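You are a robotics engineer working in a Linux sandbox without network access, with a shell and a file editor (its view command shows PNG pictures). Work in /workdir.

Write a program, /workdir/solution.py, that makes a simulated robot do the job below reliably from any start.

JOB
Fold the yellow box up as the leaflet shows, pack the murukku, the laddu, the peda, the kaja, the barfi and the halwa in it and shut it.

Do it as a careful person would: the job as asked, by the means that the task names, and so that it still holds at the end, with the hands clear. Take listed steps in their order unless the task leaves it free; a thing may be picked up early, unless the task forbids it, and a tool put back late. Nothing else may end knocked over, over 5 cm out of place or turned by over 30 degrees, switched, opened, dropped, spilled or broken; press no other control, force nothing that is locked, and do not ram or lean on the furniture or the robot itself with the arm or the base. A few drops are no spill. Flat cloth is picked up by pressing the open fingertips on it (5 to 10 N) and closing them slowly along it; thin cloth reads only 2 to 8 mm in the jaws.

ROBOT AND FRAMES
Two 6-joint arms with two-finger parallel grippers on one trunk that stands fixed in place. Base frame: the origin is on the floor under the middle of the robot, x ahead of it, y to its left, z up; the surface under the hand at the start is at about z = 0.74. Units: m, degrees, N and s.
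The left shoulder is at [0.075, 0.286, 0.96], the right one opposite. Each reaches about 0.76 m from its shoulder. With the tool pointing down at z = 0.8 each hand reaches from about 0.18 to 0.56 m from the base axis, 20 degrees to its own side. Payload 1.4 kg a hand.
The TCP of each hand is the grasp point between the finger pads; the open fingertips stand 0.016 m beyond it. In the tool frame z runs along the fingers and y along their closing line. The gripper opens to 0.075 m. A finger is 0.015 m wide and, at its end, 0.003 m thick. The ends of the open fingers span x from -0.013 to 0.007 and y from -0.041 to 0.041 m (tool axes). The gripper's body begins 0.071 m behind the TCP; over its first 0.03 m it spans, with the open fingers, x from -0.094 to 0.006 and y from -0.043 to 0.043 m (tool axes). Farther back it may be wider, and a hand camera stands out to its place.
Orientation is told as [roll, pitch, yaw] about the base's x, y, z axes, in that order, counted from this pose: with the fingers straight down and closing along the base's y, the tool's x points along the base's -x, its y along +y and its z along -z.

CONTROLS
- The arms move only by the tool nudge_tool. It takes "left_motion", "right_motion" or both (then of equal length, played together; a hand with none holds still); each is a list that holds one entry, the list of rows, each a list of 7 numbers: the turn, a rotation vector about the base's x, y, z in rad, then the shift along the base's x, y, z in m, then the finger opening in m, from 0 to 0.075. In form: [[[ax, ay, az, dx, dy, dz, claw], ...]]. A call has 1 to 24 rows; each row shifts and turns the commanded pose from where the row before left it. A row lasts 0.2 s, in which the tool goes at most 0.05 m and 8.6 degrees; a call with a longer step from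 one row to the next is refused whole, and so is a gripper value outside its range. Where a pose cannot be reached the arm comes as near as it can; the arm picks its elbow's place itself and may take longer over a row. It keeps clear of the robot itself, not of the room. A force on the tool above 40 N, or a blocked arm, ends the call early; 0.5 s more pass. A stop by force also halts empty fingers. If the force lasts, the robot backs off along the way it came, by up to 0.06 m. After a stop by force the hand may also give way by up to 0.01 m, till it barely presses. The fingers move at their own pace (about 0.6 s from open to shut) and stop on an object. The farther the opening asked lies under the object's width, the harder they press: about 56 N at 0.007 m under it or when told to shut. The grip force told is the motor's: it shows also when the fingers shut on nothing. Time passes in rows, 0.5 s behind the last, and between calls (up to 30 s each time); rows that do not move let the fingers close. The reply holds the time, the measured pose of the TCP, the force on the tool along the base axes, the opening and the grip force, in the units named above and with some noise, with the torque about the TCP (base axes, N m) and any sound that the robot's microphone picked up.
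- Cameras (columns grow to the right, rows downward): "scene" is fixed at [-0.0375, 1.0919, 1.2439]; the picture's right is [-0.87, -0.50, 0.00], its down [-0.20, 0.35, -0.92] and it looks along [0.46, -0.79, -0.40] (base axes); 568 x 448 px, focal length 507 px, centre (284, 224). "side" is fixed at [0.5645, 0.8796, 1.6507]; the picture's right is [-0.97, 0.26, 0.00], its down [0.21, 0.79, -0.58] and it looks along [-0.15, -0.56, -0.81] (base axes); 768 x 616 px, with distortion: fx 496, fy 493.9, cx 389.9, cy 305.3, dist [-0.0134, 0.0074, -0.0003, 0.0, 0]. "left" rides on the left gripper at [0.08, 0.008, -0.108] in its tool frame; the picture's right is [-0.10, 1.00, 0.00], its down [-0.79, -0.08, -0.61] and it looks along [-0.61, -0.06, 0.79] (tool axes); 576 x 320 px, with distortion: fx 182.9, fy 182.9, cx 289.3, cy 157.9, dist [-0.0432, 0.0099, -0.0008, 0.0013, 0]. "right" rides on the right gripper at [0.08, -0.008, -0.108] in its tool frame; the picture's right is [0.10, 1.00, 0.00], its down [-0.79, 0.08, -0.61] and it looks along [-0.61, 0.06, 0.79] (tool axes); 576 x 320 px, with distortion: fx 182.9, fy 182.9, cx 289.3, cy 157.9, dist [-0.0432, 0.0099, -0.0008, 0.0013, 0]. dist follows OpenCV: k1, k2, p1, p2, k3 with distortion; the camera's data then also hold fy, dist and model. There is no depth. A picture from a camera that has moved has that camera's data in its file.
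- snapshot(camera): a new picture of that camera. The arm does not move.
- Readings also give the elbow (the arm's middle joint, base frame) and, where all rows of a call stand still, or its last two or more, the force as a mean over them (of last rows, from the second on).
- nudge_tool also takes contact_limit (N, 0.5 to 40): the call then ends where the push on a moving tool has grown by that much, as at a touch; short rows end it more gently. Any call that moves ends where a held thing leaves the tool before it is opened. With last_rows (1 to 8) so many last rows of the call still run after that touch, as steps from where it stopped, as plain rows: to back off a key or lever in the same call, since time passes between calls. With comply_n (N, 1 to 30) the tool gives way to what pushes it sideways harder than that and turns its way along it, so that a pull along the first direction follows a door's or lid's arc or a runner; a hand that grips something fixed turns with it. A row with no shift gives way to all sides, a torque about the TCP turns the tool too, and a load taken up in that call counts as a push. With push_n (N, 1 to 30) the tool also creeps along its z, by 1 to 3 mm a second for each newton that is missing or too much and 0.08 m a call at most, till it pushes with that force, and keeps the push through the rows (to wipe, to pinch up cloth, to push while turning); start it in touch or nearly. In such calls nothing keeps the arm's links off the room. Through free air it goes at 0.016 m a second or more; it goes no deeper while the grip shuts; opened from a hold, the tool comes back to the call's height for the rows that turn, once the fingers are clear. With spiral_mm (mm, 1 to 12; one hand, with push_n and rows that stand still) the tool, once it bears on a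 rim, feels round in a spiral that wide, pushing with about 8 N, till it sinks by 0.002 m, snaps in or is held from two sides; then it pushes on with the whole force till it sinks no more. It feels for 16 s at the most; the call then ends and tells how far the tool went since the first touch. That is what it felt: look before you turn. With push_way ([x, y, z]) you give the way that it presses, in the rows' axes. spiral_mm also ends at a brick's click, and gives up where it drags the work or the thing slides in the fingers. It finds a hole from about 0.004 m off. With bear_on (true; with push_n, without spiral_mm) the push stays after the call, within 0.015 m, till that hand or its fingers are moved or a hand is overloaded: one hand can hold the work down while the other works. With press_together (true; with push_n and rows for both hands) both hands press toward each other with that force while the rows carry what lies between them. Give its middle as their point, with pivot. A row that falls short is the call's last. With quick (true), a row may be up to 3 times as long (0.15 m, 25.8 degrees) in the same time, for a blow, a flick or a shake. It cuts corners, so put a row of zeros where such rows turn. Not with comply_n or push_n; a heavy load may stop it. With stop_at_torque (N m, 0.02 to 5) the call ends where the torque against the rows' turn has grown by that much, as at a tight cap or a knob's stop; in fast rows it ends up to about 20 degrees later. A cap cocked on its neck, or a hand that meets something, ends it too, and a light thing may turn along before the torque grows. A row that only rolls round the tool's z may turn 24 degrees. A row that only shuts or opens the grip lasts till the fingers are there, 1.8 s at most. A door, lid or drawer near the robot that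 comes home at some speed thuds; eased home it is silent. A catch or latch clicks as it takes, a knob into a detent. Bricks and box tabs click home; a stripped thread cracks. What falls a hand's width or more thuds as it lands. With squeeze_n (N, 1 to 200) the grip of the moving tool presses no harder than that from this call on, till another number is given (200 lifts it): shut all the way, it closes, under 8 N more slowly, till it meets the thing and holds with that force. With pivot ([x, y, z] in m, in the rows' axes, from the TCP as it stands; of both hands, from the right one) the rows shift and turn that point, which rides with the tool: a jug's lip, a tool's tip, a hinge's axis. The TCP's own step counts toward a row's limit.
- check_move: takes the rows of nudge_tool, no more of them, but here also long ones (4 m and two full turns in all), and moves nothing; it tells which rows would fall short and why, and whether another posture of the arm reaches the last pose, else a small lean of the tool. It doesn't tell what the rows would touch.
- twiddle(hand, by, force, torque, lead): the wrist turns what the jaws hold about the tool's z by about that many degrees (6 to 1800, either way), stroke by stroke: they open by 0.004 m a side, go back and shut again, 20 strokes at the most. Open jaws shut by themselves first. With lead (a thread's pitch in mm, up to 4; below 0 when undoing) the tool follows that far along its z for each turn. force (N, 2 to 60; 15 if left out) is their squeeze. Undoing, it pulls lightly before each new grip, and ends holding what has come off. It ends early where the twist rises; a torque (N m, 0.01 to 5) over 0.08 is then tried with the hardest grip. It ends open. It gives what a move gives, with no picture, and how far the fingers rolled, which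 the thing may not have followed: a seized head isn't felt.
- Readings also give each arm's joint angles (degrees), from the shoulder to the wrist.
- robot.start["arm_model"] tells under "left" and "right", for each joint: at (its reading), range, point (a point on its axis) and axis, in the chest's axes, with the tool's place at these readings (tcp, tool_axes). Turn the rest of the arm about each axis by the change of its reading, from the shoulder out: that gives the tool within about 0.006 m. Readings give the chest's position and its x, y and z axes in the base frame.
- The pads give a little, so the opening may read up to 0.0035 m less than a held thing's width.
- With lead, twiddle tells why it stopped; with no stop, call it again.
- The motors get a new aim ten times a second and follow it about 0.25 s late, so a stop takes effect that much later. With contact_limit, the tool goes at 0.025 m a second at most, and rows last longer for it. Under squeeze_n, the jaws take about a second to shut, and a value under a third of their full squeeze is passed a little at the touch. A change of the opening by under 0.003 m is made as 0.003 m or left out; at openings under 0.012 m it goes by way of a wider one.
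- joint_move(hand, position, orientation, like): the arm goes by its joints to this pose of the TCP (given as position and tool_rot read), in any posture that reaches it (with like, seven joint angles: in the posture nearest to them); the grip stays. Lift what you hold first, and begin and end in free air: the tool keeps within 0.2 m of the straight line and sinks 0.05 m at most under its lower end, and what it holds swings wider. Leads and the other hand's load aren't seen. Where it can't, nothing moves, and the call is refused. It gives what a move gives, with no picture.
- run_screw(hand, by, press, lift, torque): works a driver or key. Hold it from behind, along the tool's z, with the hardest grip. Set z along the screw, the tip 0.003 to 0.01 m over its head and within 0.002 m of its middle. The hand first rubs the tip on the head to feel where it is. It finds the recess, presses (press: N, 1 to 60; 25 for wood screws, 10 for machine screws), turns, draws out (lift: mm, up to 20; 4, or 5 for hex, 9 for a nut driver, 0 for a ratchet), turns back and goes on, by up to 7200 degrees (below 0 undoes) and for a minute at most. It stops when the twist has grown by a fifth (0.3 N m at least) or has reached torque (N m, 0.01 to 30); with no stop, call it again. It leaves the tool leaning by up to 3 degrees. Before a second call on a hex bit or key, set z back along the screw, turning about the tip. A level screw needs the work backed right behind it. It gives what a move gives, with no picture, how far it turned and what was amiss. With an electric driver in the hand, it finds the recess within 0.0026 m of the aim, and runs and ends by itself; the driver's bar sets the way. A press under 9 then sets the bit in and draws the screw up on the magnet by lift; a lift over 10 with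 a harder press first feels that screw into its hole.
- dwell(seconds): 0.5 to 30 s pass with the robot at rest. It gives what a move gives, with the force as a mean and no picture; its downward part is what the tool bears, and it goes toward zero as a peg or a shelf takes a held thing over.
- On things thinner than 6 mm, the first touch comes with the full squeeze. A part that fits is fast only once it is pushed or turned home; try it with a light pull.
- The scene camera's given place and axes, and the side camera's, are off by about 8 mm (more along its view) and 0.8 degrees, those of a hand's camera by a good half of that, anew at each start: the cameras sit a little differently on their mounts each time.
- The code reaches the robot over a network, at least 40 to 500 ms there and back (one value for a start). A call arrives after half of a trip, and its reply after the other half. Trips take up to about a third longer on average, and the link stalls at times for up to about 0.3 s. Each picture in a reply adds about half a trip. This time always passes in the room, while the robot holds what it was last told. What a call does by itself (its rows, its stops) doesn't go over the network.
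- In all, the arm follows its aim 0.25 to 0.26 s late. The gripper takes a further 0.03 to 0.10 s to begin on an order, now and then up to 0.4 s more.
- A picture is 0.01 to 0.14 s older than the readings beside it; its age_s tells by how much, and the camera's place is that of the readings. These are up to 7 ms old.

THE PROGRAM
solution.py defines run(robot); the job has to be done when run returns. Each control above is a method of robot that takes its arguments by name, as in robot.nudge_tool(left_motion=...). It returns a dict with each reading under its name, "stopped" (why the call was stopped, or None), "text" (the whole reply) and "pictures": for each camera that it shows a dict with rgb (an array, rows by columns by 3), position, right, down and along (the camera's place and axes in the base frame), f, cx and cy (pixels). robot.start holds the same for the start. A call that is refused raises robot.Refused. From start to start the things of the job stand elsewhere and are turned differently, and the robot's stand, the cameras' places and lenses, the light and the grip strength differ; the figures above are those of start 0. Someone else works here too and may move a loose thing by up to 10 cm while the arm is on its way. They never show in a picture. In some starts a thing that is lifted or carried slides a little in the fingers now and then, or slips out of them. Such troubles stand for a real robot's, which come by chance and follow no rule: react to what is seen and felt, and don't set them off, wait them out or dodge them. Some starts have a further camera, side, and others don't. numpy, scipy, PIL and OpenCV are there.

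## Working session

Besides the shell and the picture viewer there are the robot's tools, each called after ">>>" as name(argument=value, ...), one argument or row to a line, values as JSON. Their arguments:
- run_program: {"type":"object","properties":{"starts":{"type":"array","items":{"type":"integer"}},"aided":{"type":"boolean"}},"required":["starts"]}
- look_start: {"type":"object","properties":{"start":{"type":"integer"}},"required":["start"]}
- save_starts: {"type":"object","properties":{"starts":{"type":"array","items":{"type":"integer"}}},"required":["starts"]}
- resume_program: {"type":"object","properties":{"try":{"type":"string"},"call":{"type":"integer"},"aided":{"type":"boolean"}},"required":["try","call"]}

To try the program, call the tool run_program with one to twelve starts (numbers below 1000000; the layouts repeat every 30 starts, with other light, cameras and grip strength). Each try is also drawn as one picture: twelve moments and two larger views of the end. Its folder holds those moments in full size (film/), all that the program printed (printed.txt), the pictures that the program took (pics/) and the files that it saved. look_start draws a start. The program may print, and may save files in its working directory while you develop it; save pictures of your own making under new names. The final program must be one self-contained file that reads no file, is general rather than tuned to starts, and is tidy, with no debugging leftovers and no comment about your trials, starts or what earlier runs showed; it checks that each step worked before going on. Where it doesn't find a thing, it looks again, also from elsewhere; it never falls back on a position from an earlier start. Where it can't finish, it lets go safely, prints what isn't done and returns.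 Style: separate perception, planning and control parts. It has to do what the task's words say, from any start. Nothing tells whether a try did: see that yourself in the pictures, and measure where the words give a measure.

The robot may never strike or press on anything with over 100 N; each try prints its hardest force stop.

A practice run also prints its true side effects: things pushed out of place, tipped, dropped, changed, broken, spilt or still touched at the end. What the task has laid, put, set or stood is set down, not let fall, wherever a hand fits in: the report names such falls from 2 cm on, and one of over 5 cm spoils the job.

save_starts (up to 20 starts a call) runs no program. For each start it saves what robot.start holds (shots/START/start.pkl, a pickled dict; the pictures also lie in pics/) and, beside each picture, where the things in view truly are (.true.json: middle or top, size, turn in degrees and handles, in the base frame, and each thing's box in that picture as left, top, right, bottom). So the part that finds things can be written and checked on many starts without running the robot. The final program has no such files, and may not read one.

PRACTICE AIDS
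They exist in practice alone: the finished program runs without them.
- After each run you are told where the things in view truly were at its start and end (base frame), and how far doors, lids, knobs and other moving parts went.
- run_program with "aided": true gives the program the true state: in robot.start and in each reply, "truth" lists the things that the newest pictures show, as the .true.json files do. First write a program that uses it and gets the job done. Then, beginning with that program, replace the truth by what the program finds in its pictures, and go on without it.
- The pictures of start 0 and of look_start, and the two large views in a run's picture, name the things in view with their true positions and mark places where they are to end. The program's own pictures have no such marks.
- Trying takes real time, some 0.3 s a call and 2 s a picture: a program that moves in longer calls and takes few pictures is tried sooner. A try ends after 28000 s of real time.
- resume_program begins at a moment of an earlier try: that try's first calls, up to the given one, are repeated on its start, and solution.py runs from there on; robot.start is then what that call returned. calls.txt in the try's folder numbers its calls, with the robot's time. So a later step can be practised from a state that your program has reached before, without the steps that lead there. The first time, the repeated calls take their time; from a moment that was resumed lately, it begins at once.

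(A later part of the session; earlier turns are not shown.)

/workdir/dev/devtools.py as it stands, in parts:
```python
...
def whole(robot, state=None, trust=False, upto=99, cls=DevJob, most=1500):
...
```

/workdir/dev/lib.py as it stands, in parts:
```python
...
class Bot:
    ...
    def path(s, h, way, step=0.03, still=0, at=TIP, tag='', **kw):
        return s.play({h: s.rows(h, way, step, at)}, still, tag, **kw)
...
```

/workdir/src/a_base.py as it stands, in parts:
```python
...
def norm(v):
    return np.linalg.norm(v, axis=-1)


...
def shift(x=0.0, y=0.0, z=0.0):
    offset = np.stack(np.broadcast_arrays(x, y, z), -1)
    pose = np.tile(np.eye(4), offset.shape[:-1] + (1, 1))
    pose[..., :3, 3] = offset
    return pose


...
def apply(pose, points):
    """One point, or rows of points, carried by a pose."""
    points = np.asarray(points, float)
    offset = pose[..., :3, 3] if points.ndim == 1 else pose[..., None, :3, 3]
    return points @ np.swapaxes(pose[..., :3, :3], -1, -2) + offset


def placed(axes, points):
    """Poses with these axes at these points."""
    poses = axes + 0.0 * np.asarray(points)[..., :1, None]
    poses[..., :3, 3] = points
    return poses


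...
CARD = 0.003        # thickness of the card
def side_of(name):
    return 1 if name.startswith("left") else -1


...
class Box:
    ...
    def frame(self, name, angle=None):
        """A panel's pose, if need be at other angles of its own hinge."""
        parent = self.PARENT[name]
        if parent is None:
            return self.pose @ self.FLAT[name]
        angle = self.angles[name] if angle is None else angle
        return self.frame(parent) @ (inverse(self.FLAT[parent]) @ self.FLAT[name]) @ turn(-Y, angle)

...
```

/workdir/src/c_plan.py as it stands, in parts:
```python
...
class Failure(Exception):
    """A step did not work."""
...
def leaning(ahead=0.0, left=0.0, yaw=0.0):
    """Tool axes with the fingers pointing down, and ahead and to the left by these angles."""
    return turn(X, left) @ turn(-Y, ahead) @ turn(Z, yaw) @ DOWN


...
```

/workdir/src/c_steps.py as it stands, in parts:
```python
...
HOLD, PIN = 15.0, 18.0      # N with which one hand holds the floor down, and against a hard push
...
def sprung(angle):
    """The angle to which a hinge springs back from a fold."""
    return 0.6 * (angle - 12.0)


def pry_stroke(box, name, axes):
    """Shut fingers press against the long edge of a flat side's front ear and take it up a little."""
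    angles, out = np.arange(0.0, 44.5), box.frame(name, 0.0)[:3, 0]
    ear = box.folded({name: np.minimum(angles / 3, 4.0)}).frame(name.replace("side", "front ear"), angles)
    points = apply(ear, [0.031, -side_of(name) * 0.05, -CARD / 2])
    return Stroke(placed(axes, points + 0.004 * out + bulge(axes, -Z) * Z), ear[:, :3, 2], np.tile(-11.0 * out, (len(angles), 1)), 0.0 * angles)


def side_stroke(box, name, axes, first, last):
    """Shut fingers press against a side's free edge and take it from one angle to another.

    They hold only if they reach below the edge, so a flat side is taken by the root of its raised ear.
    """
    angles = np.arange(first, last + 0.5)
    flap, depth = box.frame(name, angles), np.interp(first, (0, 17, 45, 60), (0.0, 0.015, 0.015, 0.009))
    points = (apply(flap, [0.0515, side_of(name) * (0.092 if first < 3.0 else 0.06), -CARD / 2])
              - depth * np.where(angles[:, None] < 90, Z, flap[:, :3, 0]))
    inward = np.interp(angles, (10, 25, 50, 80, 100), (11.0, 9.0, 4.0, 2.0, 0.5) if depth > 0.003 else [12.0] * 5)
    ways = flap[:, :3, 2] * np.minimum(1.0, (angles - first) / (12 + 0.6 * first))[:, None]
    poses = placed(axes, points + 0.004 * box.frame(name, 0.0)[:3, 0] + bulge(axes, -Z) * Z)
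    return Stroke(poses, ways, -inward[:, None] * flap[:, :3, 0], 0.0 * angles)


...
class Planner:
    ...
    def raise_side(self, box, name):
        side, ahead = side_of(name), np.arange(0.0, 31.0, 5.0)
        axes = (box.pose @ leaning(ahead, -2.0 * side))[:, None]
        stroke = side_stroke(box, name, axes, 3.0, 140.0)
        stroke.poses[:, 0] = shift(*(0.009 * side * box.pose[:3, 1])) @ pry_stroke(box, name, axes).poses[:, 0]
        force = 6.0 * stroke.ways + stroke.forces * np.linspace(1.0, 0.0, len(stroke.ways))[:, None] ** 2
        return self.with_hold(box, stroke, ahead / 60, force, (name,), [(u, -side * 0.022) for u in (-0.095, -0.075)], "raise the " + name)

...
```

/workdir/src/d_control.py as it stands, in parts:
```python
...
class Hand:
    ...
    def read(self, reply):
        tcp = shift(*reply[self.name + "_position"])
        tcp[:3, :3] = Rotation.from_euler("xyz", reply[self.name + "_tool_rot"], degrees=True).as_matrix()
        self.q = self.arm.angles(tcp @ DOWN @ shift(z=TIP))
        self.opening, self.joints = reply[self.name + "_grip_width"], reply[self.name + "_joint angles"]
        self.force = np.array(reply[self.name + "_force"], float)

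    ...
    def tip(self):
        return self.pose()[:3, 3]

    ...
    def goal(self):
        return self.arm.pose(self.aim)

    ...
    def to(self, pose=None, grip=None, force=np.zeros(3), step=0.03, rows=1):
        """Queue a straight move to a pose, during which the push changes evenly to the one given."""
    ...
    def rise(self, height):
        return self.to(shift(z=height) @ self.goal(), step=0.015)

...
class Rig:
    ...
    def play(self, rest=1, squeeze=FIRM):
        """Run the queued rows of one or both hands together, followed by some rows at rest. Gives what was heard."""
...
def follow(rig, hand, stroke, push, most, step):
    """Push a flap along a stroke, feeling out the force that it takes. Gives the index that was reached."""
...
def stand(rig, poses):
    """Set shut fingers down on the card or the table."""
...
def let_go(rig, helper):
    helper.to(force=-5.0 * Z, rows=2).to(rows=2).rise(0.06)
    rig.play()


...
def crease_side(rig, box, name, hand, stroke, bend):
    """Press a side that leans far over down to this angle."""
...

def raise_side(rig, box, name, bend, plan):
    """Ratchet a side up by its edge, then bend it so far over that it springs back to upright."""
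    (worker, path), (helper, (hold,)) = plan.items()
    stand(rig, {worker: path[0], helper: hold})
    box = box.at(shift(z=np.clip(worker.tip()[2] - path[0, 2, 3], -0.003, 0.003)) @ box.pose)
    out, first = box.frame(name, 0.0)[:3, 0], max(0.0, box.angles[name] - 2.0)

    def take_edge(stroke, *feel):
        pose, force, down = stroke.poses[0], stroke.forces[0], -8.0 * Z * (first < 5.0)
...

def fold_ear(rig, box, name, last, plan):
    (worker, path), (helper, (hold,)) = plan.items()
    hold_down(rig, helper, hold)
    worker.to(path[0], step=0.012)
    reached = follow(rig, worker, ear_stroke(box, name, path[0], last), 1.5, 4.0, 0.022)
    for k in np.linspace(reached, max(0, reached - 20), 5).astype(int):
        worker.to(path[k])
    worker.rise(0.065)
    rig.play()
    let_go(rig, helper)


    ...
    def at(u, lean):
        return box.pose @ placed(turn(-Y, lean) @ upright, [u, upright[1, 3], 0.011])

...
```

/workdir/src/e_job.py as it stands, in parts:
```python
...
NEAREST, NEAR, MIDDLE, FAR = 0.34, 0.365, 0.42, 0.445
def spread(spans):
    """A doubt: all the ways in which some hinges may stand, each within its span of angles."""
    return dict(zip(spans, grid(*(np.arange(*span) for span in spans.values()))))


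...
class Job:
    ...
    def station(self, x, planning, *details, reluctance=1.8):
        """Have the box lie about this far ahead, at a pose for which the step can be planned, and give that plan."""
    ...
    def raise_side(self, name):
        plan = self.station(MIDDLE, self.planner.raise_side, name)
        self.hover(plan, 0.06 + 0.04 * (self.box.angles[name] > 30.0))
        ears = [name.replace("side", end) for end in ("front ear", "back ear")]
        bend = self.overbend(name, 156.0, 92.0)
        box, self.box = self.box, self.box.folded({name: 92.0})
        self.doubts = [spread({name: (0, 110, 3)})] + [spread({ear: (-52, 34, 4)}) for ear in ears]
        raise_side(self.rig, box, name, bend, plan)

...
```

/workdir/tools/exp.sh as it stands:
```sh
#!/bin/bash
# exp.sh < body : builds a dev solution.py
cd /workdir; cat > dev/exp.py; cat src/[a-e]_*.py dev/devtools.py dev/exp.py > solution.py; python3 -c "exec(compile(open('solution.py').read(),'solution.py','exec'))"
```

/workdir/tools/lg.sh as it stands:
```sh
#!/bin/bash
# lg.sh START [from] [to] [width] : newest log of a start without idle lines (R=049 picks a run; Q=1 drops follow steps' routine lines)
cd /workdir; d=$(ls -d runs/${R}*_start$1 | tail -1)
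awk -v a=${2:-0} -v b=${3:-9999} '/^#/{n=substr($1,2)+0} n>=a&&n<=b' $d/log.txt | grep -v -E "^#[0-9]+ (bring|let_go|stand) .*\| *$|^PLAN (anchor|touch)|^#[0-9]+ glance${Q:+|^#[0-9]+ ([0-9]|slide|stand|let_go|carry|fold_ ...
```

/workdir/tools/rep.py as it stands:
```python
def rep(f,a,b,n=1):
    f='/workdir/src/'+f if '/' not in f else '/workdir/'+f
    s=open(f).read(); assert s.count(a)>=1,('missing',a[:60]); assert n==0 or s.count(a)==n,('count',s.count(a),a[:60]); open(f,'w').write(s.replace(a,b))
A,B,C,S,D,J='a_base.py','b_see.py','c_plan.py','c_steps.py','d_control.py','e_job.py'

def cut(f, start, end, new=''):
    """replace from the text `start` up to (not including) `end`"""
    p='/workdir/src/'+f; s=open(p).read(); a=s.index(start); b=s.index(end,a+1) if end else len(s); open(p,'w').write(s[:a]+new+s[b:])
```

>>> run_program(
  starts=[0,1,2],
  aided=true,
)

```text
start 0: the program ran to its end; ended at 432 s after 208 calls; force stops 0; side effects: none; picture: runs/060_start0/film.png
truly, at the start (base frame, m): yellow box middle [0.322, 0.145, 0.741], turned -96.0 degrees; murukku middle [0.346, -0.096, 0.753], turned -106.0 degrees; yellow box inside top [0.323, 0.144, 0.743], turned -96.0 degrees; laddu middle [0.344, -0.186, 0.761], turned -99.0 degrees; peda middle [0.432, -0.097, 0.753], turned -92.0 degrees; kaja middle [0.43, -0.187, 0.753], turned -85.0 degrees; barfi middle [0.518, -0.099, 0.753], turned -78.0 degrees; halwa middle [0.516, -0.189, 0.754], turned -71.0 degrees; yellow box right side middle [0.309, 0.023, 0.741], turned to 0.0 degrees (shut 90.0, open 0.0); pink tray middle [0.431, -0.142, 0.747], turned -91.0 degrees; yellow box right front ear middle [0.197, 0.035, 0.741], turned to -0.0 degrees (shut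 90.0, open 0.0); yellow box front wall middle [0.21, 0.156, 0.741], turned to -0.0 degrees (shut 90.0, open 0.0); yellow box wall top middle [0.181, 0.159, 0.741], turned to -0.0 degrees (shut 90.0, open 0.0); yellow box inner wall middle [0.153, 0.162, 0.741], turned to -0.0 degrees (shut 90.0, open 0.0); yellow box right back ear middle [0.42, 0.012, 0.741], turned to 0.0 degrees (shut 90.0, open 0.0); dishcloth middle [0.356, -0.447, 0.759], its own corners [[0.314, -0.424, 0.741], [0.311, -0.503, 0.747], [0.453, -0.494, 0.742], [0.5, -0.372, 0.741]], 27% lying open
truly, at the end (base frame, m): yellow box middle [0.423, 0.14, 0.742], turned -90.0 degrees; murukku middle [0.346, -0.096, 0.753], turned -106.0 degrees; yellow box inside top [0.425, 0.14, 0.743], turned -90.0 degrees; laddu middle [0.344, -0.186, 0.761], turned -99.0 degrees; peda middle [0.432, -0.097, 0.753], turned -92.0 degrees; kaja middle [0.43, -0.187, 0.753], turned -85.0 degrees; barfi middle [0.518, -0.099, 0.753], turned -78.0 degrees; halwa middle [0.516, -0.189, 0.754], turned -71.0 degrees; dishcloth middle [0.356, -0.447, 0.759], its own corners [[0.314, -0.424, 0.741], [0.311, -0.503, 0.747], [0.453, -0.494, 0.742], [0.5, -0.372, 0.741]], 27% lying open; yellow box left front ear middle [0.311, 0.262, 0.742], turned to 0.1 degrees (shut 90.0, open 0.0); yellow box left side middle [0.423, 0.262, 0.742], turned to 0.0 degrees (shut 90.0, open 0.0); yellow box wall top middle [0.282, 0.14, 0.742], turned to 0.2 degrees (shut 90.0, open 0.0); yellow box front wall middle [0.311, 0.14, 0.741], turned to 0.0 degrees (shut 90.0, open 0.0); yellow box inner wall middle [0.254, 0.14, 0.742], turned to -0.0 degrees (shut 90.0, open 0.0); yellow box left back ear middle [0.535, 0.262, 0.742],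 turned to 0.0 degrees (shut 90.0, open 0.0); pink tray middle [0.431, -0.142, 0.747], turned -91.0 degrees
truly, parts that move: yellow box right side turns from 90 (shut) to 0 (open) degrees: 0 at the start, 0 to 95.1 on the way, 55.3 at the end; yellow box right front ear turns from 90 (shut) to 0 (open) degrees: -0 at the start, -0 to 46.7 on the way, 22.4 at the end; yellow box front wall turns from 90 (shut) to 0 (open) degrees: -0 at the start, -0 to 0.1 on the way, 0 at the end; yellow box wall top turns from 90 (shut) to 0 (open) degrees: -0 at the start, -0 to 0.2 on the way, 0.2 at the end; yellow box inner wall turns from 90 (shut) to 0 (open) degrees: -0 at the start, -0 to -0 on the way, -0 at the end; yellow box right back ear turns from 90 (shut) to 0 (open) degrees: 0 at the start, 0 to 0 on the way, 0 at the end; yellow box left side turns from 90 (shut) to 0 (open) degrees: 0 at the start, 0 to 0 on the way, 0 at the end; yellow box left front ear turns from 90 (shut) to 0 (open) degrees: -0 at the start, -0 to 0.1 on the way, 0.1 at the end
GAVE UP raise the right side it did not work, though tried again and again

start 1: the program ran to its end; ended at 386 s after 207 calls; force stops 0; side effects: none; picture: runs/060_start1/film.png
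truly, at the start (base frame, m): yellow box middle [0.296, 0.237, 0.741], turned -68.0 degrees; murukku middle [0.344, 0.005, 0.753], turned -105.0 degrees; yellow box inside top [0.298, 0.238, 0.743], turned -68.0 degrees; laddu middle [0.344, -0.085, 0.761], turned -98.0 degrees; peda middle [0.43, 0.005, 0.753], turned -91.0 degrees; kaja middle [0.43, -0.085, 0.753], turned -84.0 degrees; barfi middle [0.516, 0.005, 0.753], turned -77.0 degrees; halwa middle [0.516, -0.085, 0.754], turned -70.0 degrees; yellow box right side middle [0.341, 0.123, 0.741], turned to 0.0 degrees (shut 90.0, open 0.0); yellow box right back ear middle [0.445, 0.165, 0.741], turned to 0.0 degrees (shut 90.0, open 0.0); yellow box back wall middle [0.401, 0.278, 0.741], turned to -0.0 degrees (shut 90.0, open 0.0); yellow box right front ear middle [0.237, 0.082, 0.741], turned to -0.0 degrees (shut 90.0, open 0.0); yellow box front wall middle [0.192, 0.196, 0.741], turned to -0.0 degrees (shut 90.0, open 0.0); yellow box wall top middle [0.165, 0.185, 0.741], turned to -0.0 degrees (shut 90.0, open 0.0); yellow box right lid wing middle [0.545, 0.215, 0.741], turned to 0.0 degrees (shut 90.0, open 0.0); dishcloth middle [0.356, -0.347, 0.759], its own corners [[0.314, -0.324, 0.741], [0.311, -0.403, 0.747], [0.453, -0.394, 0.742], [0.5, -0.272, 0.741]], 27% lying open
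truly, at the end (base frame, m): yellow box middle [0.424, 0.251, 0.742], turned -78.0 degrees; murukku middle [0.344, 0.005, 0.753], turned -105.0 degrees; yellow box inside top [0.426, 0.251, 0.743], turned -78.0 degrees; laddu middle [0.344, -0.085, 0.761], turned -98.0 degrees; peda middle [0.43, 0.005, 0.753], turned -91.0 degrees; kaja middle [0.43, -0.085, 0.753], turned -84.0 degrees; barfi middle [0.516, 0.005, 0.753], turned -77.0 degrees; halwa middle [0.516, -0.085, 0.754], turned -70.0 degrees; yellow box left front ear middle [0.29, 0.348, 0.742], turned to 0.0 degrees (shut 90.0, open 0.0); dishcloth middle [0.356, -0.347, 0.759], its own corners [[0.314, -0.324, 0.741], [0.311, -0.403, 0.747], [0.453, -0.394, 0.742], [0.5, -0.272, 0.741]], 27% lying open; yellow box left side middle [0.4, 0.37, 0.742], turned to 0.0 degrees (shut 90.0, open 0.0); yellow box front wall middle [0.314, 0.228, 0.741], turned to 0.0 degrees (shut 90.0, open 0.0); yellow box wall top middle [0.286, 0.222, 0.742], turned to 0.1 degrees (shut 90.0, open 0.0); yellow box inner wall middle [0.258, 0.217, 0.742], turned to 0.0 degrees (shut 90.0, open 0.0); yellow box right front ear middle [0.34, 0.135, 0.773], turned to 39.1 degrees (shut 90.0, open 0.0); yellow box left back ear middle [0.51, 0.392, 0.742], turned to 0.1 degrees (shut 90.0, open 0.0)
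truly, parts that move: yellow box right side turns from 90 (shut) to 0 (open) degrees: 0 at the start, 0 to 93.1 on the way, 54.1 at the end; yellow box right back ear turns from 90 (shut) to 0 (open) degrees: 0 at the start, 0 to 0.2 on the way, 0.2 at the end; yellow box back wall turns from 90 (shut) to 0 (open) degrees: -0 at the start, -0 to -0 on the way, -0 at the end; yellow box right front ear turns from 90 (shut) to 0 (open) degrees: -0 at the start, -0 to 48.4 on the way, 39.1 at the end; yellow box front wall turns from 90 (shut) to 0 (open) degrees: -0 at the start, -0 to -0 on the way, 0 at the end; yellow box wall top turns from 90 (shut) to 0 (open) degrees: -0 at the start, -0 to 0.1 on the way, 0.1 at the end; yellow box right lid wing turns from 90 (shut) to 0 (open) degrees: 0 at the start, 0 to 0 on the way, 0 at the end; yellow box left side turns from 90 (shut) to 0 (open) degrees: 0 at the start, 0 to 0 on the way, 0 at the end
GAVE UP raise the right side it did not work, though tried again and again

start 2: the program ran to its end; ended at 326 s after 171 calls; force stops 0; side effects: none; picture: runs/060_start2/film.png
truly, at the start (base frame, m): yellow box middle [0.44, 0.181, 0.741], turned -91.0 degrees; murukku middle [0.446, -0.048, 0.753], turned -103.0 degrees; yellow box inside top [0.442, 0.181, 0.743], turned -91.0 degrees; laddu middle [0.448, -0.138, 0.761], turned -96.0 degrees; peda middle [0.531, -0.045, 0.753], turned -89.0 degrees; kaja middle [0.534, -0.135, 0.753], turned -82.0 degrees; barfi middle [0.617, -0.043, 0.753], turned -75.0 degrees; halwa middle [0.62, -0.133, 0.754], turned -68.0 degrees; yellow box right front ear middle [0.325, 0.061, 0.741], turned to -0.0 degrees (shut 90.0, open 0.0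); yellow box wall top middle [0.299, 0.184, 0.741], turned to -0.0 degrees (shut 90.0, open 0.0); yellow box front wall middle [0.328, 0.183, 0.741], turned to -0.0 degrees (shut 90.0, open 0.0); yellow box inner wall middle [0.271, 0.184, 0.741], turned to -0.0 degrees (shut 90.0, open 0.0); yellow box right side middle [0.437, 0.058, 0.741], turned to 0.0 degrees (shut 90.0, open 0.0); yellow box left front ear middle [0.33, 0.305, 0.741], turned to -0.0 degrees (shut 90.0, open 0.0); pink tray middle [0.533, -0.09, 0.747], turned -88.0 degrees; yellow box left side middle [0.443, 0.303, 0.741], turned to 0.0 degrees (shut 90.0, open 0.0)
truly, at the end (base frame, m): yellow box middle [0.441, 0.181, 0.742], turned -91.0 degrees; murukku middle [0.446, -0.048, 0.753], turned -103.0 degrees; yellow box inside top [0.442, 0.181, 0.743], turned -91.0 degrees; laddu middle [0.448, -0.138, 0.761], turned -96.0 degrees; peda middle [0.531, -0.045, 0.753], turned -89.0 degrees; kaja middle [0.534, -0.135, 0.753], turned -82.0 degrees; barfi middle [0.617, -0.043, 0.753], turned -75.0 degrees; halwa middle [0.62, -0.133, 0.754], turned -68.0 degrees; yellow box left front ear middle [0.331, 0.305, 0.742], turned to 0.0 degrees (shut 90.0, open 0.0); dishcloth middle [0.456, -0.397, 0.759], its own corners [[0.414, -0.374, 0.741], [0.411, -0.453, 0.747], [0.553, -0.444, 0.742], [0.6, -0.322, 0.741]], 27% lying open; yellow box left side middle [0.443, 0.303, 0.742], turned to 0.0 degrees (shut 90.0, open 0.0); yellow box inner wall middle [0.271, 0.184, 0.742], turned to -0.0 degrees (shut 90.0, open 0.0); yellow box wall top middle [0.3, 0.184, 0.742], turned to 0.3 degrees (shut 90.0, open 0.0); yellow box front wall middle [0.328, 0.183, 0.741], turned to 0.0 degrees (shut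 90.0, open 0.0); yellow box right front ear middle [0.328, 0.08, 0.768], turned to 19.7 degrees (shut 90.0, open 0.0); yellow box left back ear middle [0.555, 0.3, 0.742], turned to 0.0 degrees (shut 90.0, open 0.0)
truly, parts that move: yellow box right front ear turns from 90 (shut) to 0 (open) degrees: -0 at the start, -0 to 49.4 on the way, 19.7 at the end; yellow box wall top turns from 90 (shut) to 0 (open) degrees: -0 at the start, -0 to 0.3 on the way, 0.3 at the end; yellow box front wall turns from 90 (shut) to 0 (open) degrees: -0 at the start, -0 to -0 on the way, 0 at the end; yellow box inner wall turns from 90 (shut) to 0 (open) degrees: -0 at the start, -0 to -0 on the way, -0 at the end; yellow box right side turns from 90 (shut) to 0 (open) degrees: 0 at the start, 0 to 95.9 on the way, 55.7 at the end; yellow box left front ear turns from 90 (shut) to 0 (open) degrees: -0 at the start, -0 to -0 on the way, 0 at the end; yellow box left side turns from 90 (shut) to 0 (open) degrees: 0 at the start, 0 to 0 on the way, 0 at the end; yellow box right back ear turns from 90 (shut) to 0 (open) degrees: 0 at the start, 0 to 0 on the way, -0 at the end
GAVE UP raise the right side it did not work, though tried again and again
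```

```bash
cd /workdir; ls runs | tail -4; R=060 tools/lg.sh 0 36 110 170; R=060 tools/lg.sh 1 36 72 170
```

```text
059_start1
060_start0
060_start1
060_start2
#37 slide l 112,119,3 e 0,-2,0 F -4,0,6 r 135,-120,3 e -3,-3,0 F -6,-2,7 | 412,132,0 
#38 slide l 112,119,73 e 1,-2,1 F 0,0,-1 r 135,-120,73 e 0,0,0 F 0,0,0
#42 LOOK 267/275 406,131,0 e -1,0,0 
PLAN raise the right side r0:0.67 l36:0.96 gap 25
PLAN slide the box l0:1.00 r1:0.98 gap 131
#48 slide l 33,129,3 e -1,0,0 F -4,-3,5 r 34,-111,3 e -1,-1,0 F -6,-3,7 | 423,140,0 
#49 slide l 33,129,73 e 1,-1,0 F 0,1,-1 r 34,-111,73 e 3,4,4 F -1,-2,0
#53 LOOK 268/275 418,139,0 e 0,-1,0 
PLAN raise the right side r0:0.68 l36:0.96 gap 25
#59 take_edge l -95,22,5 e -1,1,-1 F 0,9,17 r -114,-151,0 e -1,3,1 F -1,-12,0
#60 14/44 t2.0 r -113,-150,11 e 1,6,7 F 0,-9,-1 | rfe=16 rs=10 
#61 44/44 t1.1 r -106,-149,26 e 22,58,29 F -1,-1,0 | 423,138,0 rfe=4 rs=0 
#62 leave_edge l -95,22,5 e -1,1,-1 F 2,-3,11 r -114,-167,54 e -1,1,-1 F 1,2,-1
#63 take_edge l -95,22,5 e -1,1,-1 F -1,9,16 r -92,-152,0 e -3,4,0 F 0,-13,-1 | 423,139,0 
#64 12/30 t5.5 r -92,-151,11 e -2,6,5 F 0,-10,-3 | rfe=20 rs=13 
#65 30/30 t4.6 r -92,-146,26 e -2,4,-3 F 0,-10,-3 | rfe=28 rs=16 
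#66 leave_edge l -95,22,5 e -1,1,-1 F 2,-2,11 r -92,-168,26 e 3,5,-2 F 3,2,-0 | rfe=8 rs=1 
#67 take_edge l -95,22,5 e -1,1,-1 F -1,7,17 r -60,-151,0 e -2,2,2 F 0,-13,0
#68 12/47 t5.5 r -60,-149,11 e 2,61,20 F 0,0,-2 | 423,138,0 rs=2 
#69 leave_edge l -95,22,5 e -1,1,-1 F 1,-3,9 r -60,-167,30 e 0,1,-1 F 2,2,-1
#74 LOOK 309/320 419,137,0 e 0,0,0 rs=2(-0) rfe=9(+0) rbe=-0(-0)
PLAN raise the right side r0:0.51 l36:0.96 gap 25
#80 take_edge l -95,22,5 e -3,0,0 F -1,8,16 r -114,-151,0 e -1,3,0 F -1,-12,1 | rfe=7 
#81 14/44 t2.0 r -113,-150,11 e 0,7,7 F 0,-11,-2 | rfe=20 rs=14 
#82 44/44 t1.2 r -106,-149,26 e -2,11,3 F -2,-7,-2 | rfe=47 rs=15 
#83 leave_edge l -95,22,5 e -2,1,0 F 0,-3,12 r -114,-167,29 e 3,4,-2 F 2,2,-2 | rfe=22 rs=3 
#84 take_edge l -95,22,5 e -3,1,-1 F -2,9,16 r -92,-152,0 e -3,5,1 F -1,-13,0 | 423,139,0 rs=4 
#85 12/30 t5.5 r -92,-151,11 e -2,8,4 F 1,-10,-4 | rfe=24 rs=21 
#86 30/30 t4.7 r -92,-146,26 e -3,8,-3 F 1,-9,-1 | rfe=25 rs=30 
#87 leave_edge l -95,22,5 e -2,1,-1 F -1,-3,12 r -92,-168,26 e 4,5,-2 F 1,1,-2 | rfe=22 rs=12 
#88 take_edge l -95,22,5 e -3,1,0 F 0,9,16 r -60,-151,0 e 2,3,2 F -1,-11,-1
#89 12/48 t5.5 r -60,-149,11 e 3,6,3 F 2,-9,-1 | rs=25 
#90 29/48 t4.9 r -60,-141,24 e 3,3,-2 F 1,-7,-2 | rs=36 
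#91 41/48 t4.9 r -60,-134,32 e 3,3,0 F -2,-6,0 | rs=50 
#92 48/48 t4.6 r -60,-128,35 e 3,2,-2 F -1,-7,-1 | rs=55 
#93 leave_edge l -95,22,5 e -2,2,0 F -1,-2,11 r -60,-167,35 e 1,0,-3 F 1,2,-2 | rs=26 
#94 take_edge l -95,22,5 e -2,2,0 F -1,6,16 r -60,-147,10 e -1,2,1 F -1,-10,4
#95 16/97 t5.0 r -60,-139,21 e 0,1,-1 F 1,-4,-0 | rs=39 
#96 32/97 t5.0 r -60,-128,31 e 1,2,2 F -3,-7,1 | rs=59 
#97 51/97 t4.6 r -60,-112,37 e 0,2,2 F -2,-6,1 | rs=77 
#98 72/97 t4.4 r -60,-96,38 e 0,2,3 F -2,-7,3 | rs=95 
#99 96/97 t4.2 r -60,-81,33 e -1,-13,8 F -2,-9,5
#100 96/97 t6.2 r -60,-81,33 e -2,-16,8 F -3,-11,7
#101 96/97 t7.0 r -60,-81,33 e -3,-16,8 F 0,-10,9
#102 96/97 t7.0 r -60,-81,33 e -3,-16,8 F -1,-10,10
#103 leave_edge l -95,22,5 e -2,2,-1 F 0,-3,12 r -60,-163,38 e 0,-1,-2 F 2,2,0 | rs=54 
#104 take_edge l -95,22,5 e -2,2,-1 F 0,1,17 r -60,-134,29 e 5,5,0 F 0,-4,3
#105 16/73 t5.0 r -60,-121,36 e 5,6,-1 F -1,-4,0 | rs=71 
#106 38/73 t4.3 r -60,-102,41 e 5,5,-2 F -2,-6,0 | rs=91 
#107 66/73 t3.7 r -60,-84,37 e 3,-11,2 F -2,-7,4 | rs=95 
#108 70/73 t5.2 r -60,-81,36 e 3,-15,3 F -1,-10,4
#109 70/73 t7.0 r -60,-81,36 e 2,-16,4 F -1,-10,6
#110 70/73 t7.0 r -60,-81,36 e 2,-16,4 F -1,-10,6
#36 slide l 186,76,3 e -3,3,0 F -4,1,5 r 133,-158,5 e -2,-4,-1 F -6,0,6 | 401,249,16 
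#37 slide l 186,76,73 e 1,2,0 F 0,1,-1 r 133,-158,75 e 1,-1,0 F 0,0,-1
#41 LOOK 277/281 396,252,17 e 0,-1,1 
PLAN raise the right side r5:0.11 l135:0.93 gap 30
PLAN slide the box l0:1.00 r0:0.92 gap 137
#47 slide l 59,113,3 e -9,2,0 F -4,0,4 r 29,-125,5 e 2,-2,-3 F 0,2,4 | 417,251,13 
#48 slide l 59,113,3 e -4,1,1 F -5,2,6 r 29,-125,5 e 4,-5,-3 F 1,2,4 | 421,251,13 
#49 slide l 59,113,3 e 0,0,1 F -4,2,6 r 29,-125,5 e 5,-4,-3 F 1,0,4 | 422,252,12 
#50 slide l 59,113,3 e 4,0,0 F -3,1,7 r 29,-125,5 e 5,-2,-2 F 2,1,4 | 424,252,11 
#51 slide l 59,113,73 e 1,0,0 F 0,0,-2 r 29,-125,75 e 2,0,1 F 0,0,0 | 424,253,11 
#55 LOOK 289/295 419,257,12 e 0,-1,1 
PLAN raise the right side r5:0.10 l36:0.96 gap 26
#60 take_edge l -95,22,5 e -3,0,-1 F 0,8,16 r -114,-151,4 e -9,5,-1 F -2,-12,4
#61 14/44 t2.0 r -113,-150,15 e 8,75,47 F 0,0,-1
#62 leave_edge l -95,22,5 e -2,0,-1 F 0,-4,10 r -114,-167,62 e 0,1,1 F 2,2,0 | 424,252,11 
#63 take_edge l -95,22,5 e -3,0,-1 F 0,9,16 r -92,-152,4 e -11,6,-1 F 0,-13,0 | 424,253,11 
#64 12/30 t5.5 r -92,-151,15 e -8,12,13 F 0,-11,-1 | rfe=29 rs=15 
#65 leave_edge l -95,22,5 e -2,1,-1 F 1,-1,10 r -92,-168,28 e -2,-1,-2 F 3,2,0 | rfe=10 rs=0 
#66 take_edge l -95,22,5 e -3,0,-1 F -1,6,14 r -60,-151,5 e -9,81,22 F -1,-1,-1
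#67 12/48 t5.5 r -60,-149,15 e -4,69,25 F 1,1,-0
#68 leave_edge l -95,22,5 e -2,0,-1 F -1,-2,11 r -60,-167,40 e -1,1,-1 F 1,2,-1
```

```bash
cd /workdir
python3 - <<'E'
exec(open('/workdir/tools/rep.py').read())
cut(S,'def pry_stroke','    inward = np.interp(angles, (10, 25','''def rocking(box, name):
    """Shut fingers take a flat side's edge with one corner, roll the other corner below it, and turn that one to it."""
    side = side_of(name)
    axes = box.pose @ leaning(np.array([0.0, 15.0, 15.0]), -side * np.array([1.0, 1.0, 8.0]), -side * np.array([8.0, 8.0, -6.0]))
    return placed(axes, apply(box.frame(name, 0.0), [(0.0555, side * 0.05, z - CARD / 2) for z in (0.0, -0.0015, -0.002)]))


def side_stroke(box, name, axes, first, last):
    """Shut fingers press against a side's free edge and take it from one angle to another."""
    angles = np.arange(first, last + 0.5)
    flap, depth = box.frame(name, angles), np.interp(first, (4, 17, 45, 60), (0.0035, 0.015, 0.015, 0.009))
    points = apply(flap, [0.0515, side_of(name) * 0.05, -CARD / 2]) - depth * np.where(angles[:, None] < 90, Z, flap[:, :3, 0])
''')
rep(S,"(11.0, 9.0, 4.0, 2.0, 0.5) if depth > 0.003 else [12.0] * 5)","(12.0, 10.0, 4.0, 2.0, 0.5))")
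rep(S,'''        axes = (box.pose @ leaning(ahead, -2.0 * side))[:, None]
        stroke = side_stroke(box, name, axes, 3.0, 140.0)
        stroke.poses[:, 0] = shift(*(0.009 * side * box.pose[:3, 1])) @ pry_stroke(box, name, axes).poses[:, 0]
''','''        stroke = side_stroke(box, name, (box.pose @ leaning(ahead, -2.0 * side))[:, None], 0.0, 140.0)
        stroke.poses[:, 0] = shift(*(0.008 * side * box.pose[:3, 1])) @ rocking(box, name)[0]
''')
rep(S,"[(u, -side * 0.022) for u in (-0.095, -0.075)]","[(u, -side * 0.025) for u in (-0.07, -0.05, -0.025)]")
cut(D,'def raise_side','def fold_ear','''def pry(rig, hand, poses):
    """Lift a flat flap a little by the friction on its edge, and rock the fingers till they reach below that edge."""
    inward, height = hand.push * [1, 1, 0], hand.tip()[2]
    for pull in np.arange(-1.0, 8.5, 1.5):
        hand.to(force=inward + pull * Z, rows=2)
        rig.tag = f'pry {pull:.1f}'  # DEV
        rig.play()
        if hand.tip()[2] > height + 0.004:
            break
    for pose in poses[1:]:
        if norm(hand.tip() - pose[:3, 3]) > 0.025:
            raise Failure("the fingers slipped off the edge")
        hand.to(pose, force=hand.push, rows=5)
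        rig.play()


def raise_side(rig, box, name, bend, plan):
    """Ratchet a side up by its edge, then bend it so far over that it springs back to upright."""
    (worker, path), (helper, (hold,)) = plan.items()
    stand(rig, {worker: path[0], helper: hold})
    box = box.at(shift(z=np.clip(worker.tip()[2] - path[0, 2, 3], -0.003, 0.003)) @ box.pose)
    out, first = box.frame(name, 0.0)[:3, 0], max(0.0, box.angles[name] - 2.0)
    for _ in range(6):
        last = 32.0 + 2.6 * first if first < 17.0 else 125.0 if first < 55.0 else 150.0
        poses, _, forces, _ = stroke = side_stroke(box, name, rocking(box, name)[-1] if first < 4.0 else path[-1], first, last)
        seat, down = rocking(box, name)[0] if first < 4.0 else poses[0], -np.interp(first, (4.0, 20.0), (8.0, 0.0)) * Z
        worker.to(shift(*(0.008 * out)) @ seat, force=down / 3, step=0.008, rows=3)
        worker.to(seat, force=forces[0] / 2 + down / 4, rows=3).to(rows=2).to(force=forces[0] / 4 + down, rows=3)
        helper.to(hold, force=-PIN * Z, rows=len(worker.rows)).to(force=forces[0] * [-0.7, -0.7, 0.0] - PIN * Z, rows=4)
        worker.to(force=forces[0] + down, rows=4)
        rig.play()
        if first < 4.0:
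            pry(rig, worker, rocking(box, name))
        reached = follow(rig, worker, stroke, *((5.0, 9.0, 0.01) if last < 90.0 else (5.0, 7.0, 0.014)))
        if first + reached > 128.0:
            crease_side(rig, box, name, worker, stroke, bend)
        for k in range(reached, max(0, int(80.0 - first)), -14):
            worker.to(poses[k])
        worker.to(placed(poses[0], [*(poses[0, :2, 3] + 0.016 * out[:2]), max(worker.goal()[2, 3], worker.tip()[2])]), rows=5)
        helper.to(force=-HOLD * Z, rows=4)
        rig.play()
        if not first + 3.0 < sprung(first + reached) < 69.0:
            break
        first = sprung(first + reached)
    worker.rise(0.04)
    let_go(rig, helper)


''')
rep(J,'plan = self.station(MIDDLE, self.planner.raise_side, name)','plan = self.station(NEAR, self.planner.raise_side, name)')
rep(J,'spread({ear: (-52, 34, 4)})','spread({ear: (-52, 20, 4)})')
E
(U=2 python3 tools/dry.py 0 2 & U=2 python3 tools/dry.py 1 10; wait); grep -h -E "PLAN (raise|slide)|FAIL|GAVE|CRASH|Error" /tmp/dry/{0,1,2}/log.txt
tools/exp.sh <<'E'
def run(robot): whole(robot, upto=2, most=260)
E
```

```text
1 calls 134 t 238 cpu 6 380,236,0
0 calls 134 t 237 cpu 8 365,136,0
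10 calls 137 t 244 cpu 7 395,256,0 365,256,0
2 calls 133 t 233 cpu 6 365,192,0
PLAN raise the right side r0:0.69 l56:0.96 gap 27
PLAN slide the box l0:1.00 r0:1.00 gap 110
PLAN raise the right side r0:0.69 l56:0.96 gap 27
PLAN raise the left side l0:1.00 r239:0.93 gap 34
PLAN raise the right side r3:0.38 l30:0.91 gap 34
PLAN slide the box l0:0.98 r1:0.96 gap 103
PLAN raise the right side r3:0.38 l30:0.91 gap 34
PLAN raise the left side l0:1.00 r90:0.96 gap 26
PLAN raise the right side r0:1.00 l55:0.96 gap 27
PLAN slide the box l0:1.00 r0:0.96 gap 177
PLAN raise the right side r0:1.00 l55:0.96 gap 27
PLAN raise the left side l0:1.00 r92:0.96 gap 30
```

```bash
cd /workdir; tail -2 solution.py; grep -c "def rocking" solution.py; ls runs | tail -2
```

```text
    return job
def run(robot): whole(robot, upto=2, most=260)
1
060_start1
060_start2
```

>>> run_program(
  starts=[0,1],
  aided=true,
)

```text
start 0: the program ran to its end; ended at 306 s after 158 calls; force stops 0; side effects: none; picture: runs/061_start0/film.png
truly, at the start (base frame, m): yellow box middle [0.322, 0.145, 0.741], turned -96.0 degrees; murukku middle [0.346, -0.096, 0.753], turned -106.0 degrees; yellow box inside top [0.323, 0.144, 0.743], turned -96.0 degrees; laddu middle [0.344, -0.186, 0.761], turned -99.0 degrees; peda middle [0.432, -0.097, 0.753], turned -92.0 degrees; kaja middle [0.43, -0.187, 0.753], turned -85.0 degrees; barfi middle [0.518, -0.099, 0.753], turned -78.0 degrees; halwa middle [0.516, -0.189, 0.754], turned -71.0 degrees; yellow box right side middle [0.309, 0.023, 0.741], turned to 0.0 degrees (shut 90.0, open 0.0); pink tray middle [0.431, -0.142, 0.747], turned -91.0 degrees; yellow box right front ear middle [0.197, 0.035, 0.741], turned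 to -0.0 degrees (shut 90.0, open 0.0); yellow box front wall middle [0.21, 0.156, 0.741], turned to -0.0 degrees (shut 90.0, open 0.0); yellow box wall top middle [0.181, 0.159, 0.741], turned to -0.0 degrees (shut 90.0, open 0.0); yellow box inner wall middle [0.153, 0.162, 0.741], turned to -0.0 degrees (shut 90.0, open 0.0); yellow box right back ear middle [0.42, 0.012, 0.741], turned to 0.0 degrees (shut 90.0, open 0.0); dishcloth middle [0.356, -0.447, 0.759], its own corners [[0.314, -0.424, 0.741], [0.311, -0.503, 0.747], [0.453, -0.494, 0.742], [0.5, -0.372, 0.741]], 27% lying open
truly, at the end (base frame, m): yellow box middle [0.363, 0.134, 0.742], turned -92.0 degrees; murukku middle [0.346, -0.096, 0.753], turned -106.0 degrees; yellow box inside top [0.365, 0.134, 0.743], turned -92.0 degrees; laddu middle [0.344, -0.186, 0.761], turned -99.0 degrees; peda middle [0.432, -0.097, 0.753], turned -92.0 degrees; kaja middle [0.43, -0.187, 0.753], turned -85.0 degrees; barfi middle [0.518, -0.099, 0.753], turned -78.0 degrees; halwa middle [0.516, -0.189, 0.754], turned -71.0 degrees; dishcloth middle [0.356, -0.447, 0.759], its own corners [[0.314, -0.424, 0.741], [0.311, -0.503, 0.747], [0.453, -0.494, 0.742], [0.5, -0.372, 0.741]], 27% lying open; yellow box left front ear middle [0.259, 0.249, 0.767], turned to -31.3 degrees (shut 90.0, open 0.0); yellow box left side middle [0.367, 0.23, 0.767], turned to 91.4 degrees (shut 90.0, open 0.0); yellow box left back ear middle [0.475, 0.24, 0.767], turned to -31.3 degrees (shut 90.0, open 0.0); yellow box front wall middle [0.251, 0.138, 0.742], turned to 0.0 degrees (shut 90.0, open 0.0); yellow box wall top middle [0.222, 0.139, 0.742], turned to -0.0 degrees (shut 90.0, open 0.0); yellow box inner wall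 middle [0.194, 0.14, 0.742], turned to -0.0 degrees (shut 90.0, open 0.0); pink tray middle [0.431, -0.142, 0.747], turned -91.0 degrees
truly, parts that move: yellow box right side turns from 90 (shut) to 0 (open) degrees: 0 at the start, 0 to 159 on the way, 90.1 at the end; yellow box right front ear turns from 90 (shut) to 0 (open) degrees: -0 at the start, -71.5 to -0 on the way, -34.3 at the end; yellow box front wall turns from 90 (shut) to 0 (open) degrees: -0 at the start, -0 to -0 on the way, 0 at the end; yellow box wall top turns from 90 (shut) to 0 (open) degrees: -0 at the start, -0 to -0 on the way, -0 at the end; yellow box inner wall turns from 90 (shut) to 0 (open) degrees: -0 at the start, -0 to -0 on the way, -0 at the end; yellow box right back ear turns from 90 (shut) to 0 (open) degrees: 0 at the start, -71.5 to 0 on the way, -34.3 at the end; yellow box left side turns from 90 (shut) to 0 (open) degrees: 0 at the start, 0 to 157 on the way, 91.4 at the end; yellow box left front ear turns from 90 (shut) to 0 (open) degrees: -0 at the start, -64.9 to -0 on the way, -31.3 at the end

start 1: the program ran to its end; ended at 368 s after 207 calls; force stops 0; side effects: none; picture: runs/061_start1/film.png
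truly, at the start (base frame, m): yellow box middle [0.296, 0.237, 0.741], turned -68.0 degrees; murukku middle [0.344, 0.005, 0.753], turned -105.0 degrees; yellow box inside top [0.298, 0.238, 0.743], turned -68.0 degrees; laddu middle [0.344, -0.085, 0.761], turned -98.0 degrees; peda middle [0.43, 0.005, 0.753], turned -91.0 degrees; kaja middle [0.43, -0.085, 0.753], turned -84.0 degrees; barfi middle [0.516, 0.005, 0.753], turned -77.0 degrees; halwa middle [0.516, -0.085, 0.754], turned -70.0 degrees; yellow box right side middle [0.341, 0.123, 0.741], turned to 0.0 degrees (shut 90.0, open 0.0); yellow box right back ear middle [0.445, 0.165, 0.741], turned to 0.0 degrees (shut 90.0, open 0.0); yellow box back wall middle [0.401, 0.278, 0.741], turned to -0.0 degrees (shut 90.0, open 0.0); yellow box right front ear middle [0.237, 0.082, 0.741], turned to -0.0 degrees (shut 90.0, open 0.0); yellow box front wall middle [0.192, 0.196, 0.741], turned to -0.0 degrees (shut 90.0, open 0.0); yellow box wall top middle [0.165, 0.185, 0.741], turned to -0.0 degrees (shut 90.0, open 0.0); yellow box right lid wing middle [0.545, 0.215, 0.741], turned to 0.0 degrees (shut 90.0, open 0.0); dishcloth middle [0.356, -0.347, 0.759], its own corners [[0.314, -0.324, 0.741], [0.311, -0.403, 0.747], [0.453, -0.394, 0.742], [0.5, -0.272, 0.741]], 27% lying open
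truly, at the end (base frame, m): yellow box middle [0.366, 0.222, 0.742], turned -90.0 degrees; murukku middle [0.344, 0.005, 0.753], turned -105.0 degrees; yellow box inside top [0.368, 0.222, 0.743], turned -90.0 degrees; laddu middle [0.344, -0.085, 0.761], turned -98.0 degrees; peda middle [0.43, 0.005, 0.753], turned -91.0 degrees; kaja middle [0.43, -0.085, 0.753], turned -84.0 degrees; barfi middle [0.516, 0.005, 0.753], turned -77.0 degrees; halwa middle [0.516, -0.085, 0.754], turned -70.0 degrees; dishcloth middle [0.356, -0.347, 0.759], its own corners [[0.314, -0.324, 0.741], [0.311, -0.403, 0.747], [0.453, -0.394, 0.742], [0.5, -0.272, 0.741]], 27% lying open; yellow box left front ear middle [0.254, 0.345, 0.742], turned to 0.0 degrees (shut 90.0, open 0.0); yellow box left side middle [0.367, 0.345, 0.742], turned to 0.0 degrees (shut 90.0, open 0.0); yellow box front wall middle [0.254, 0.223, 0.742], turned to 0.0 degrees (shut 90.0, open 0.0); yellow box wall top middle [0.225, 0.223, 0.742], turned to -0.0 degrees (shut 90.0, open 0.0); yellow box inner wall middle [0.197, 0.223, 0.742], turned to -0.0 degrees (shut 90.0, open 0.0); yellow box left back ear middle [0.478, 0.344, 0.742], turned to 0.1 degrees (shut 90.0, open 0.0); yellow box back wall middle [0.478, 0.222, 0.742], turned to 0.0 degrees (shut 90.0, open 0.0)
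truly, parts that move: yellow box right side turns from 90 (shut) to 0 (open) degrees: 0 at the start, 0 to 6.1 on the way, 0 at the end; yellow box right back ear turns from 90 (shut) to 0 (open) degrees: 0 at the start, 0 to 0.1 on the way, 0.1 at the end; yellow box back wall turns from 90 (shut) to 0 (open) degrees: -0 at the start, -0 to -0 on the way, 0 at the end; yellow box right front ear turns from 90 (shut) to 0 (open) degrees: -0 at the start, -0 to 0.1 on the way, 0 at the end; yellow box front wall turns from 90 (shut) to 0 (open) degrees: -0 at the start, -0 to -0 on the way, 0 at the end; yellow box wall top turns from 90 (shut) to 0 (open) degrees: -0 at the start, -0 to -0 on the way, -0 at the end; yellow box right lid wing turns from 90 (shut) to 0 (open) degrees: 0 at the start, 0 to 0 on the way, 0 at the end; yellow box left side turns from 90 (shut) to 0 (open) degrees: 0 at the start, 0 to 0 on the way, 0 at the end
Trying again: the fingers slipped off the edge
Trying again: the fingers slipped off the edge
Trying again: the fingers slipped off the edge
Trying again: the fingers slipped off the edge
Trying again: the fingers slipped off the edge
Trying again: the fingers slipped off the edge
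Trying again: the fingers slipped off the edge
GAVE UP raise the right side it did not work, though tried again and again
```

```bash
cd /workdir; R=061 tools/lg.sh 0 42 62 150; R=061 tools/lg.sh 0 103 122 150 | grep -E "pry|/32"; echo; R=061 tools/lg.sh 1 48 100 150 | grep -v -E "retreat|FAIL|slide"
```

```text
#42 LOOK 288/298 358,133,-2 e 0,-1,0 
PLAN raise the right side r0:0.30 l56:0.96 gap 25
#48 raise_side l -25,25,5 e -3,1,-1 F -1,8,16 r -50,-152,0 e -2,1,1 F 0,-13,1
#49 pry -1.0 r -50,-152,0 e -1,2,3 F 1,-11,-2 | rs=2 
#50 pry 0.5 r -50,-152,0 e -1,2,5 F 1,-12,-2 | rs=4 
#51 pry r -50,-152,-1 e -3,1,3 F 2,-10,0 | rs=3 
#52 pry r -50,-152,-2 e -3,2,3 F 1,-8,2 | rs=4 
#53 12/32 t5.0 r -50,-151,9 e -1,3,3 F 0,-10,-4 | rs=16 
#54 29/32 t4.4 r -50,-146,24 e -1,3,-2 F 1,-9,-4 | rs=27 
#55 raise_side l -25,25,5 e -2,1,-1 F 0,-2,12 r -50,-168,24 e 3,8,1 F 0,1,-1 | rs=8 
#56 raise_side l -25,25,5 e -3,1,-1 F -1,9,17 r -50,-151,0 e 2,1,0 F 0,-14,1
#57 12/48 t5.0 r -50,-149,11 e 4,3,2 F 1,-10,-1 | rs=22 
#58 27/48 t4.6 r -50,-142,23 e 3,0,-3 F 1,-6,-3 | rs=29 
#59 36/48 t5.0 r -50,-137,29 e 3,0,-2 F 1,-7,-2 | rs=39 
#60 46/48 t5.2 r -50,-130,35 e 3,2,1 F -1,-6,-1 | rs=53 
#61 raise_side l -25,25,5 e -2,1,-1 F -2,-2,12 r -50,-167,36 e 2,3,0 F 1,3,0 | rs=24 
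#62 raise_side l -25,25,5 e -3,1,-1 F -1,7,17 r -50,-147,9 e 1,0,0 F 0,-11,3 | rs=23 
#103 pry -1.0 l -50,152,0 e -1,-2,0 F -1,14,-1
#104 pry 0.5 l -50,152,0 e -2,-2,1 F 0,13,-1 | ls=1 
#105 pry 2.0 l -50,152,0 e -1,-2,1 F -1,14,-1
#106 pry 3.5 l -50,152,0 e -1,-2,3 F 0,14,-3 | ls=4 
#107 pry 5.0 l -50,152,0 e -1,-2,4 F 0,13,-2
#108 pry l -50,152,-1 e -2,-4,4 F 0,11,0
#109 pry l -50,152,-2 e -1,-2,4 F -2,9,0
#110 12/32 t5.0 l -50,151,10 e 0,-3,0 F 0,13,-3 | ls=13 
#111 25/32 t4.9 l -50,148,21 e 0,-3,-2 F -1,9,-4 | ls=22 
#112 32/32 t5.0 l -50,145,26 e -1,-2,-2 F 1,8,-3 | ls=29 

#51 raise_side l -25,25,5 e -1,-3,0 F 1,6,15 r -50,-152,0 e 3,85,14 F 0,0,0 | 358,232,9 
#52 pry -1.0 r -50,-152,0 e -7,79,21 F 0,-1,0 | 358,231,9 
#57 LOOK 285/289 353,235,10 e 0,0,0 rs=0(+0) rfe=0(+0) rbe=-1
PLAN raise the right side r3:0.33 l31:0.91 gap 34
#69 LOOK 282/292 362,240,4 e -1,0,0 
PLAN raise the right side r3:0.25 l32:0.91 gap 40
#74 stand l -25,25,5 e -2,-2,-1 F 1,-1,8 r -50,-160,0 e -2,0,1 F 0,1,9 | 368,236,2 
#75 raise_side l -25,25,5 e -2,-6,-1 F 1,6,14 r -50,-152,0 e 7,85,17 F -2,-2,0 | 367,233,3 
#76 pry -1.0 r -50,-152,0 e -4,76,25 F 0,-1,-2 | 367,232,3 
#81 LOOK 274/278 361,235,4 e -1,-1,0 rs=1(+1) rfe=0(+0) rbe=-1
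PLAN raise the right side r3:-0.03 l32:0.91 gap 40
#87 raise_side l -25,25,5 e -1,-2,-1 F 1,8,16 r -50,-152,0 e -4,2,0 F 0,-13,2
#88 pry -1.0 r -50,-152,0 e -2,4,3 F 1,-10,-1 | 366,232,3 rs=3 
#89 pry 0.5 r -50,-152,0 e -3,4,4 F 0,-9,-2 | rs=4 
#90 pry 2.0 r -50,-152,0 e -3,4,6 F 0,-10,-3 | rs=6 
#91 pry r -50,-152,-1 e 11,93,43 F 2,3,-1 | 365,228,3 rs=0 
#96 LOOK 290/296 359,231,4 e -1,-1,0 rs=1(+0) rfe=0(+0) rbe=-0(-0)
PLAN raise the right side r3:0.33 l31:0.91 gap 34
```

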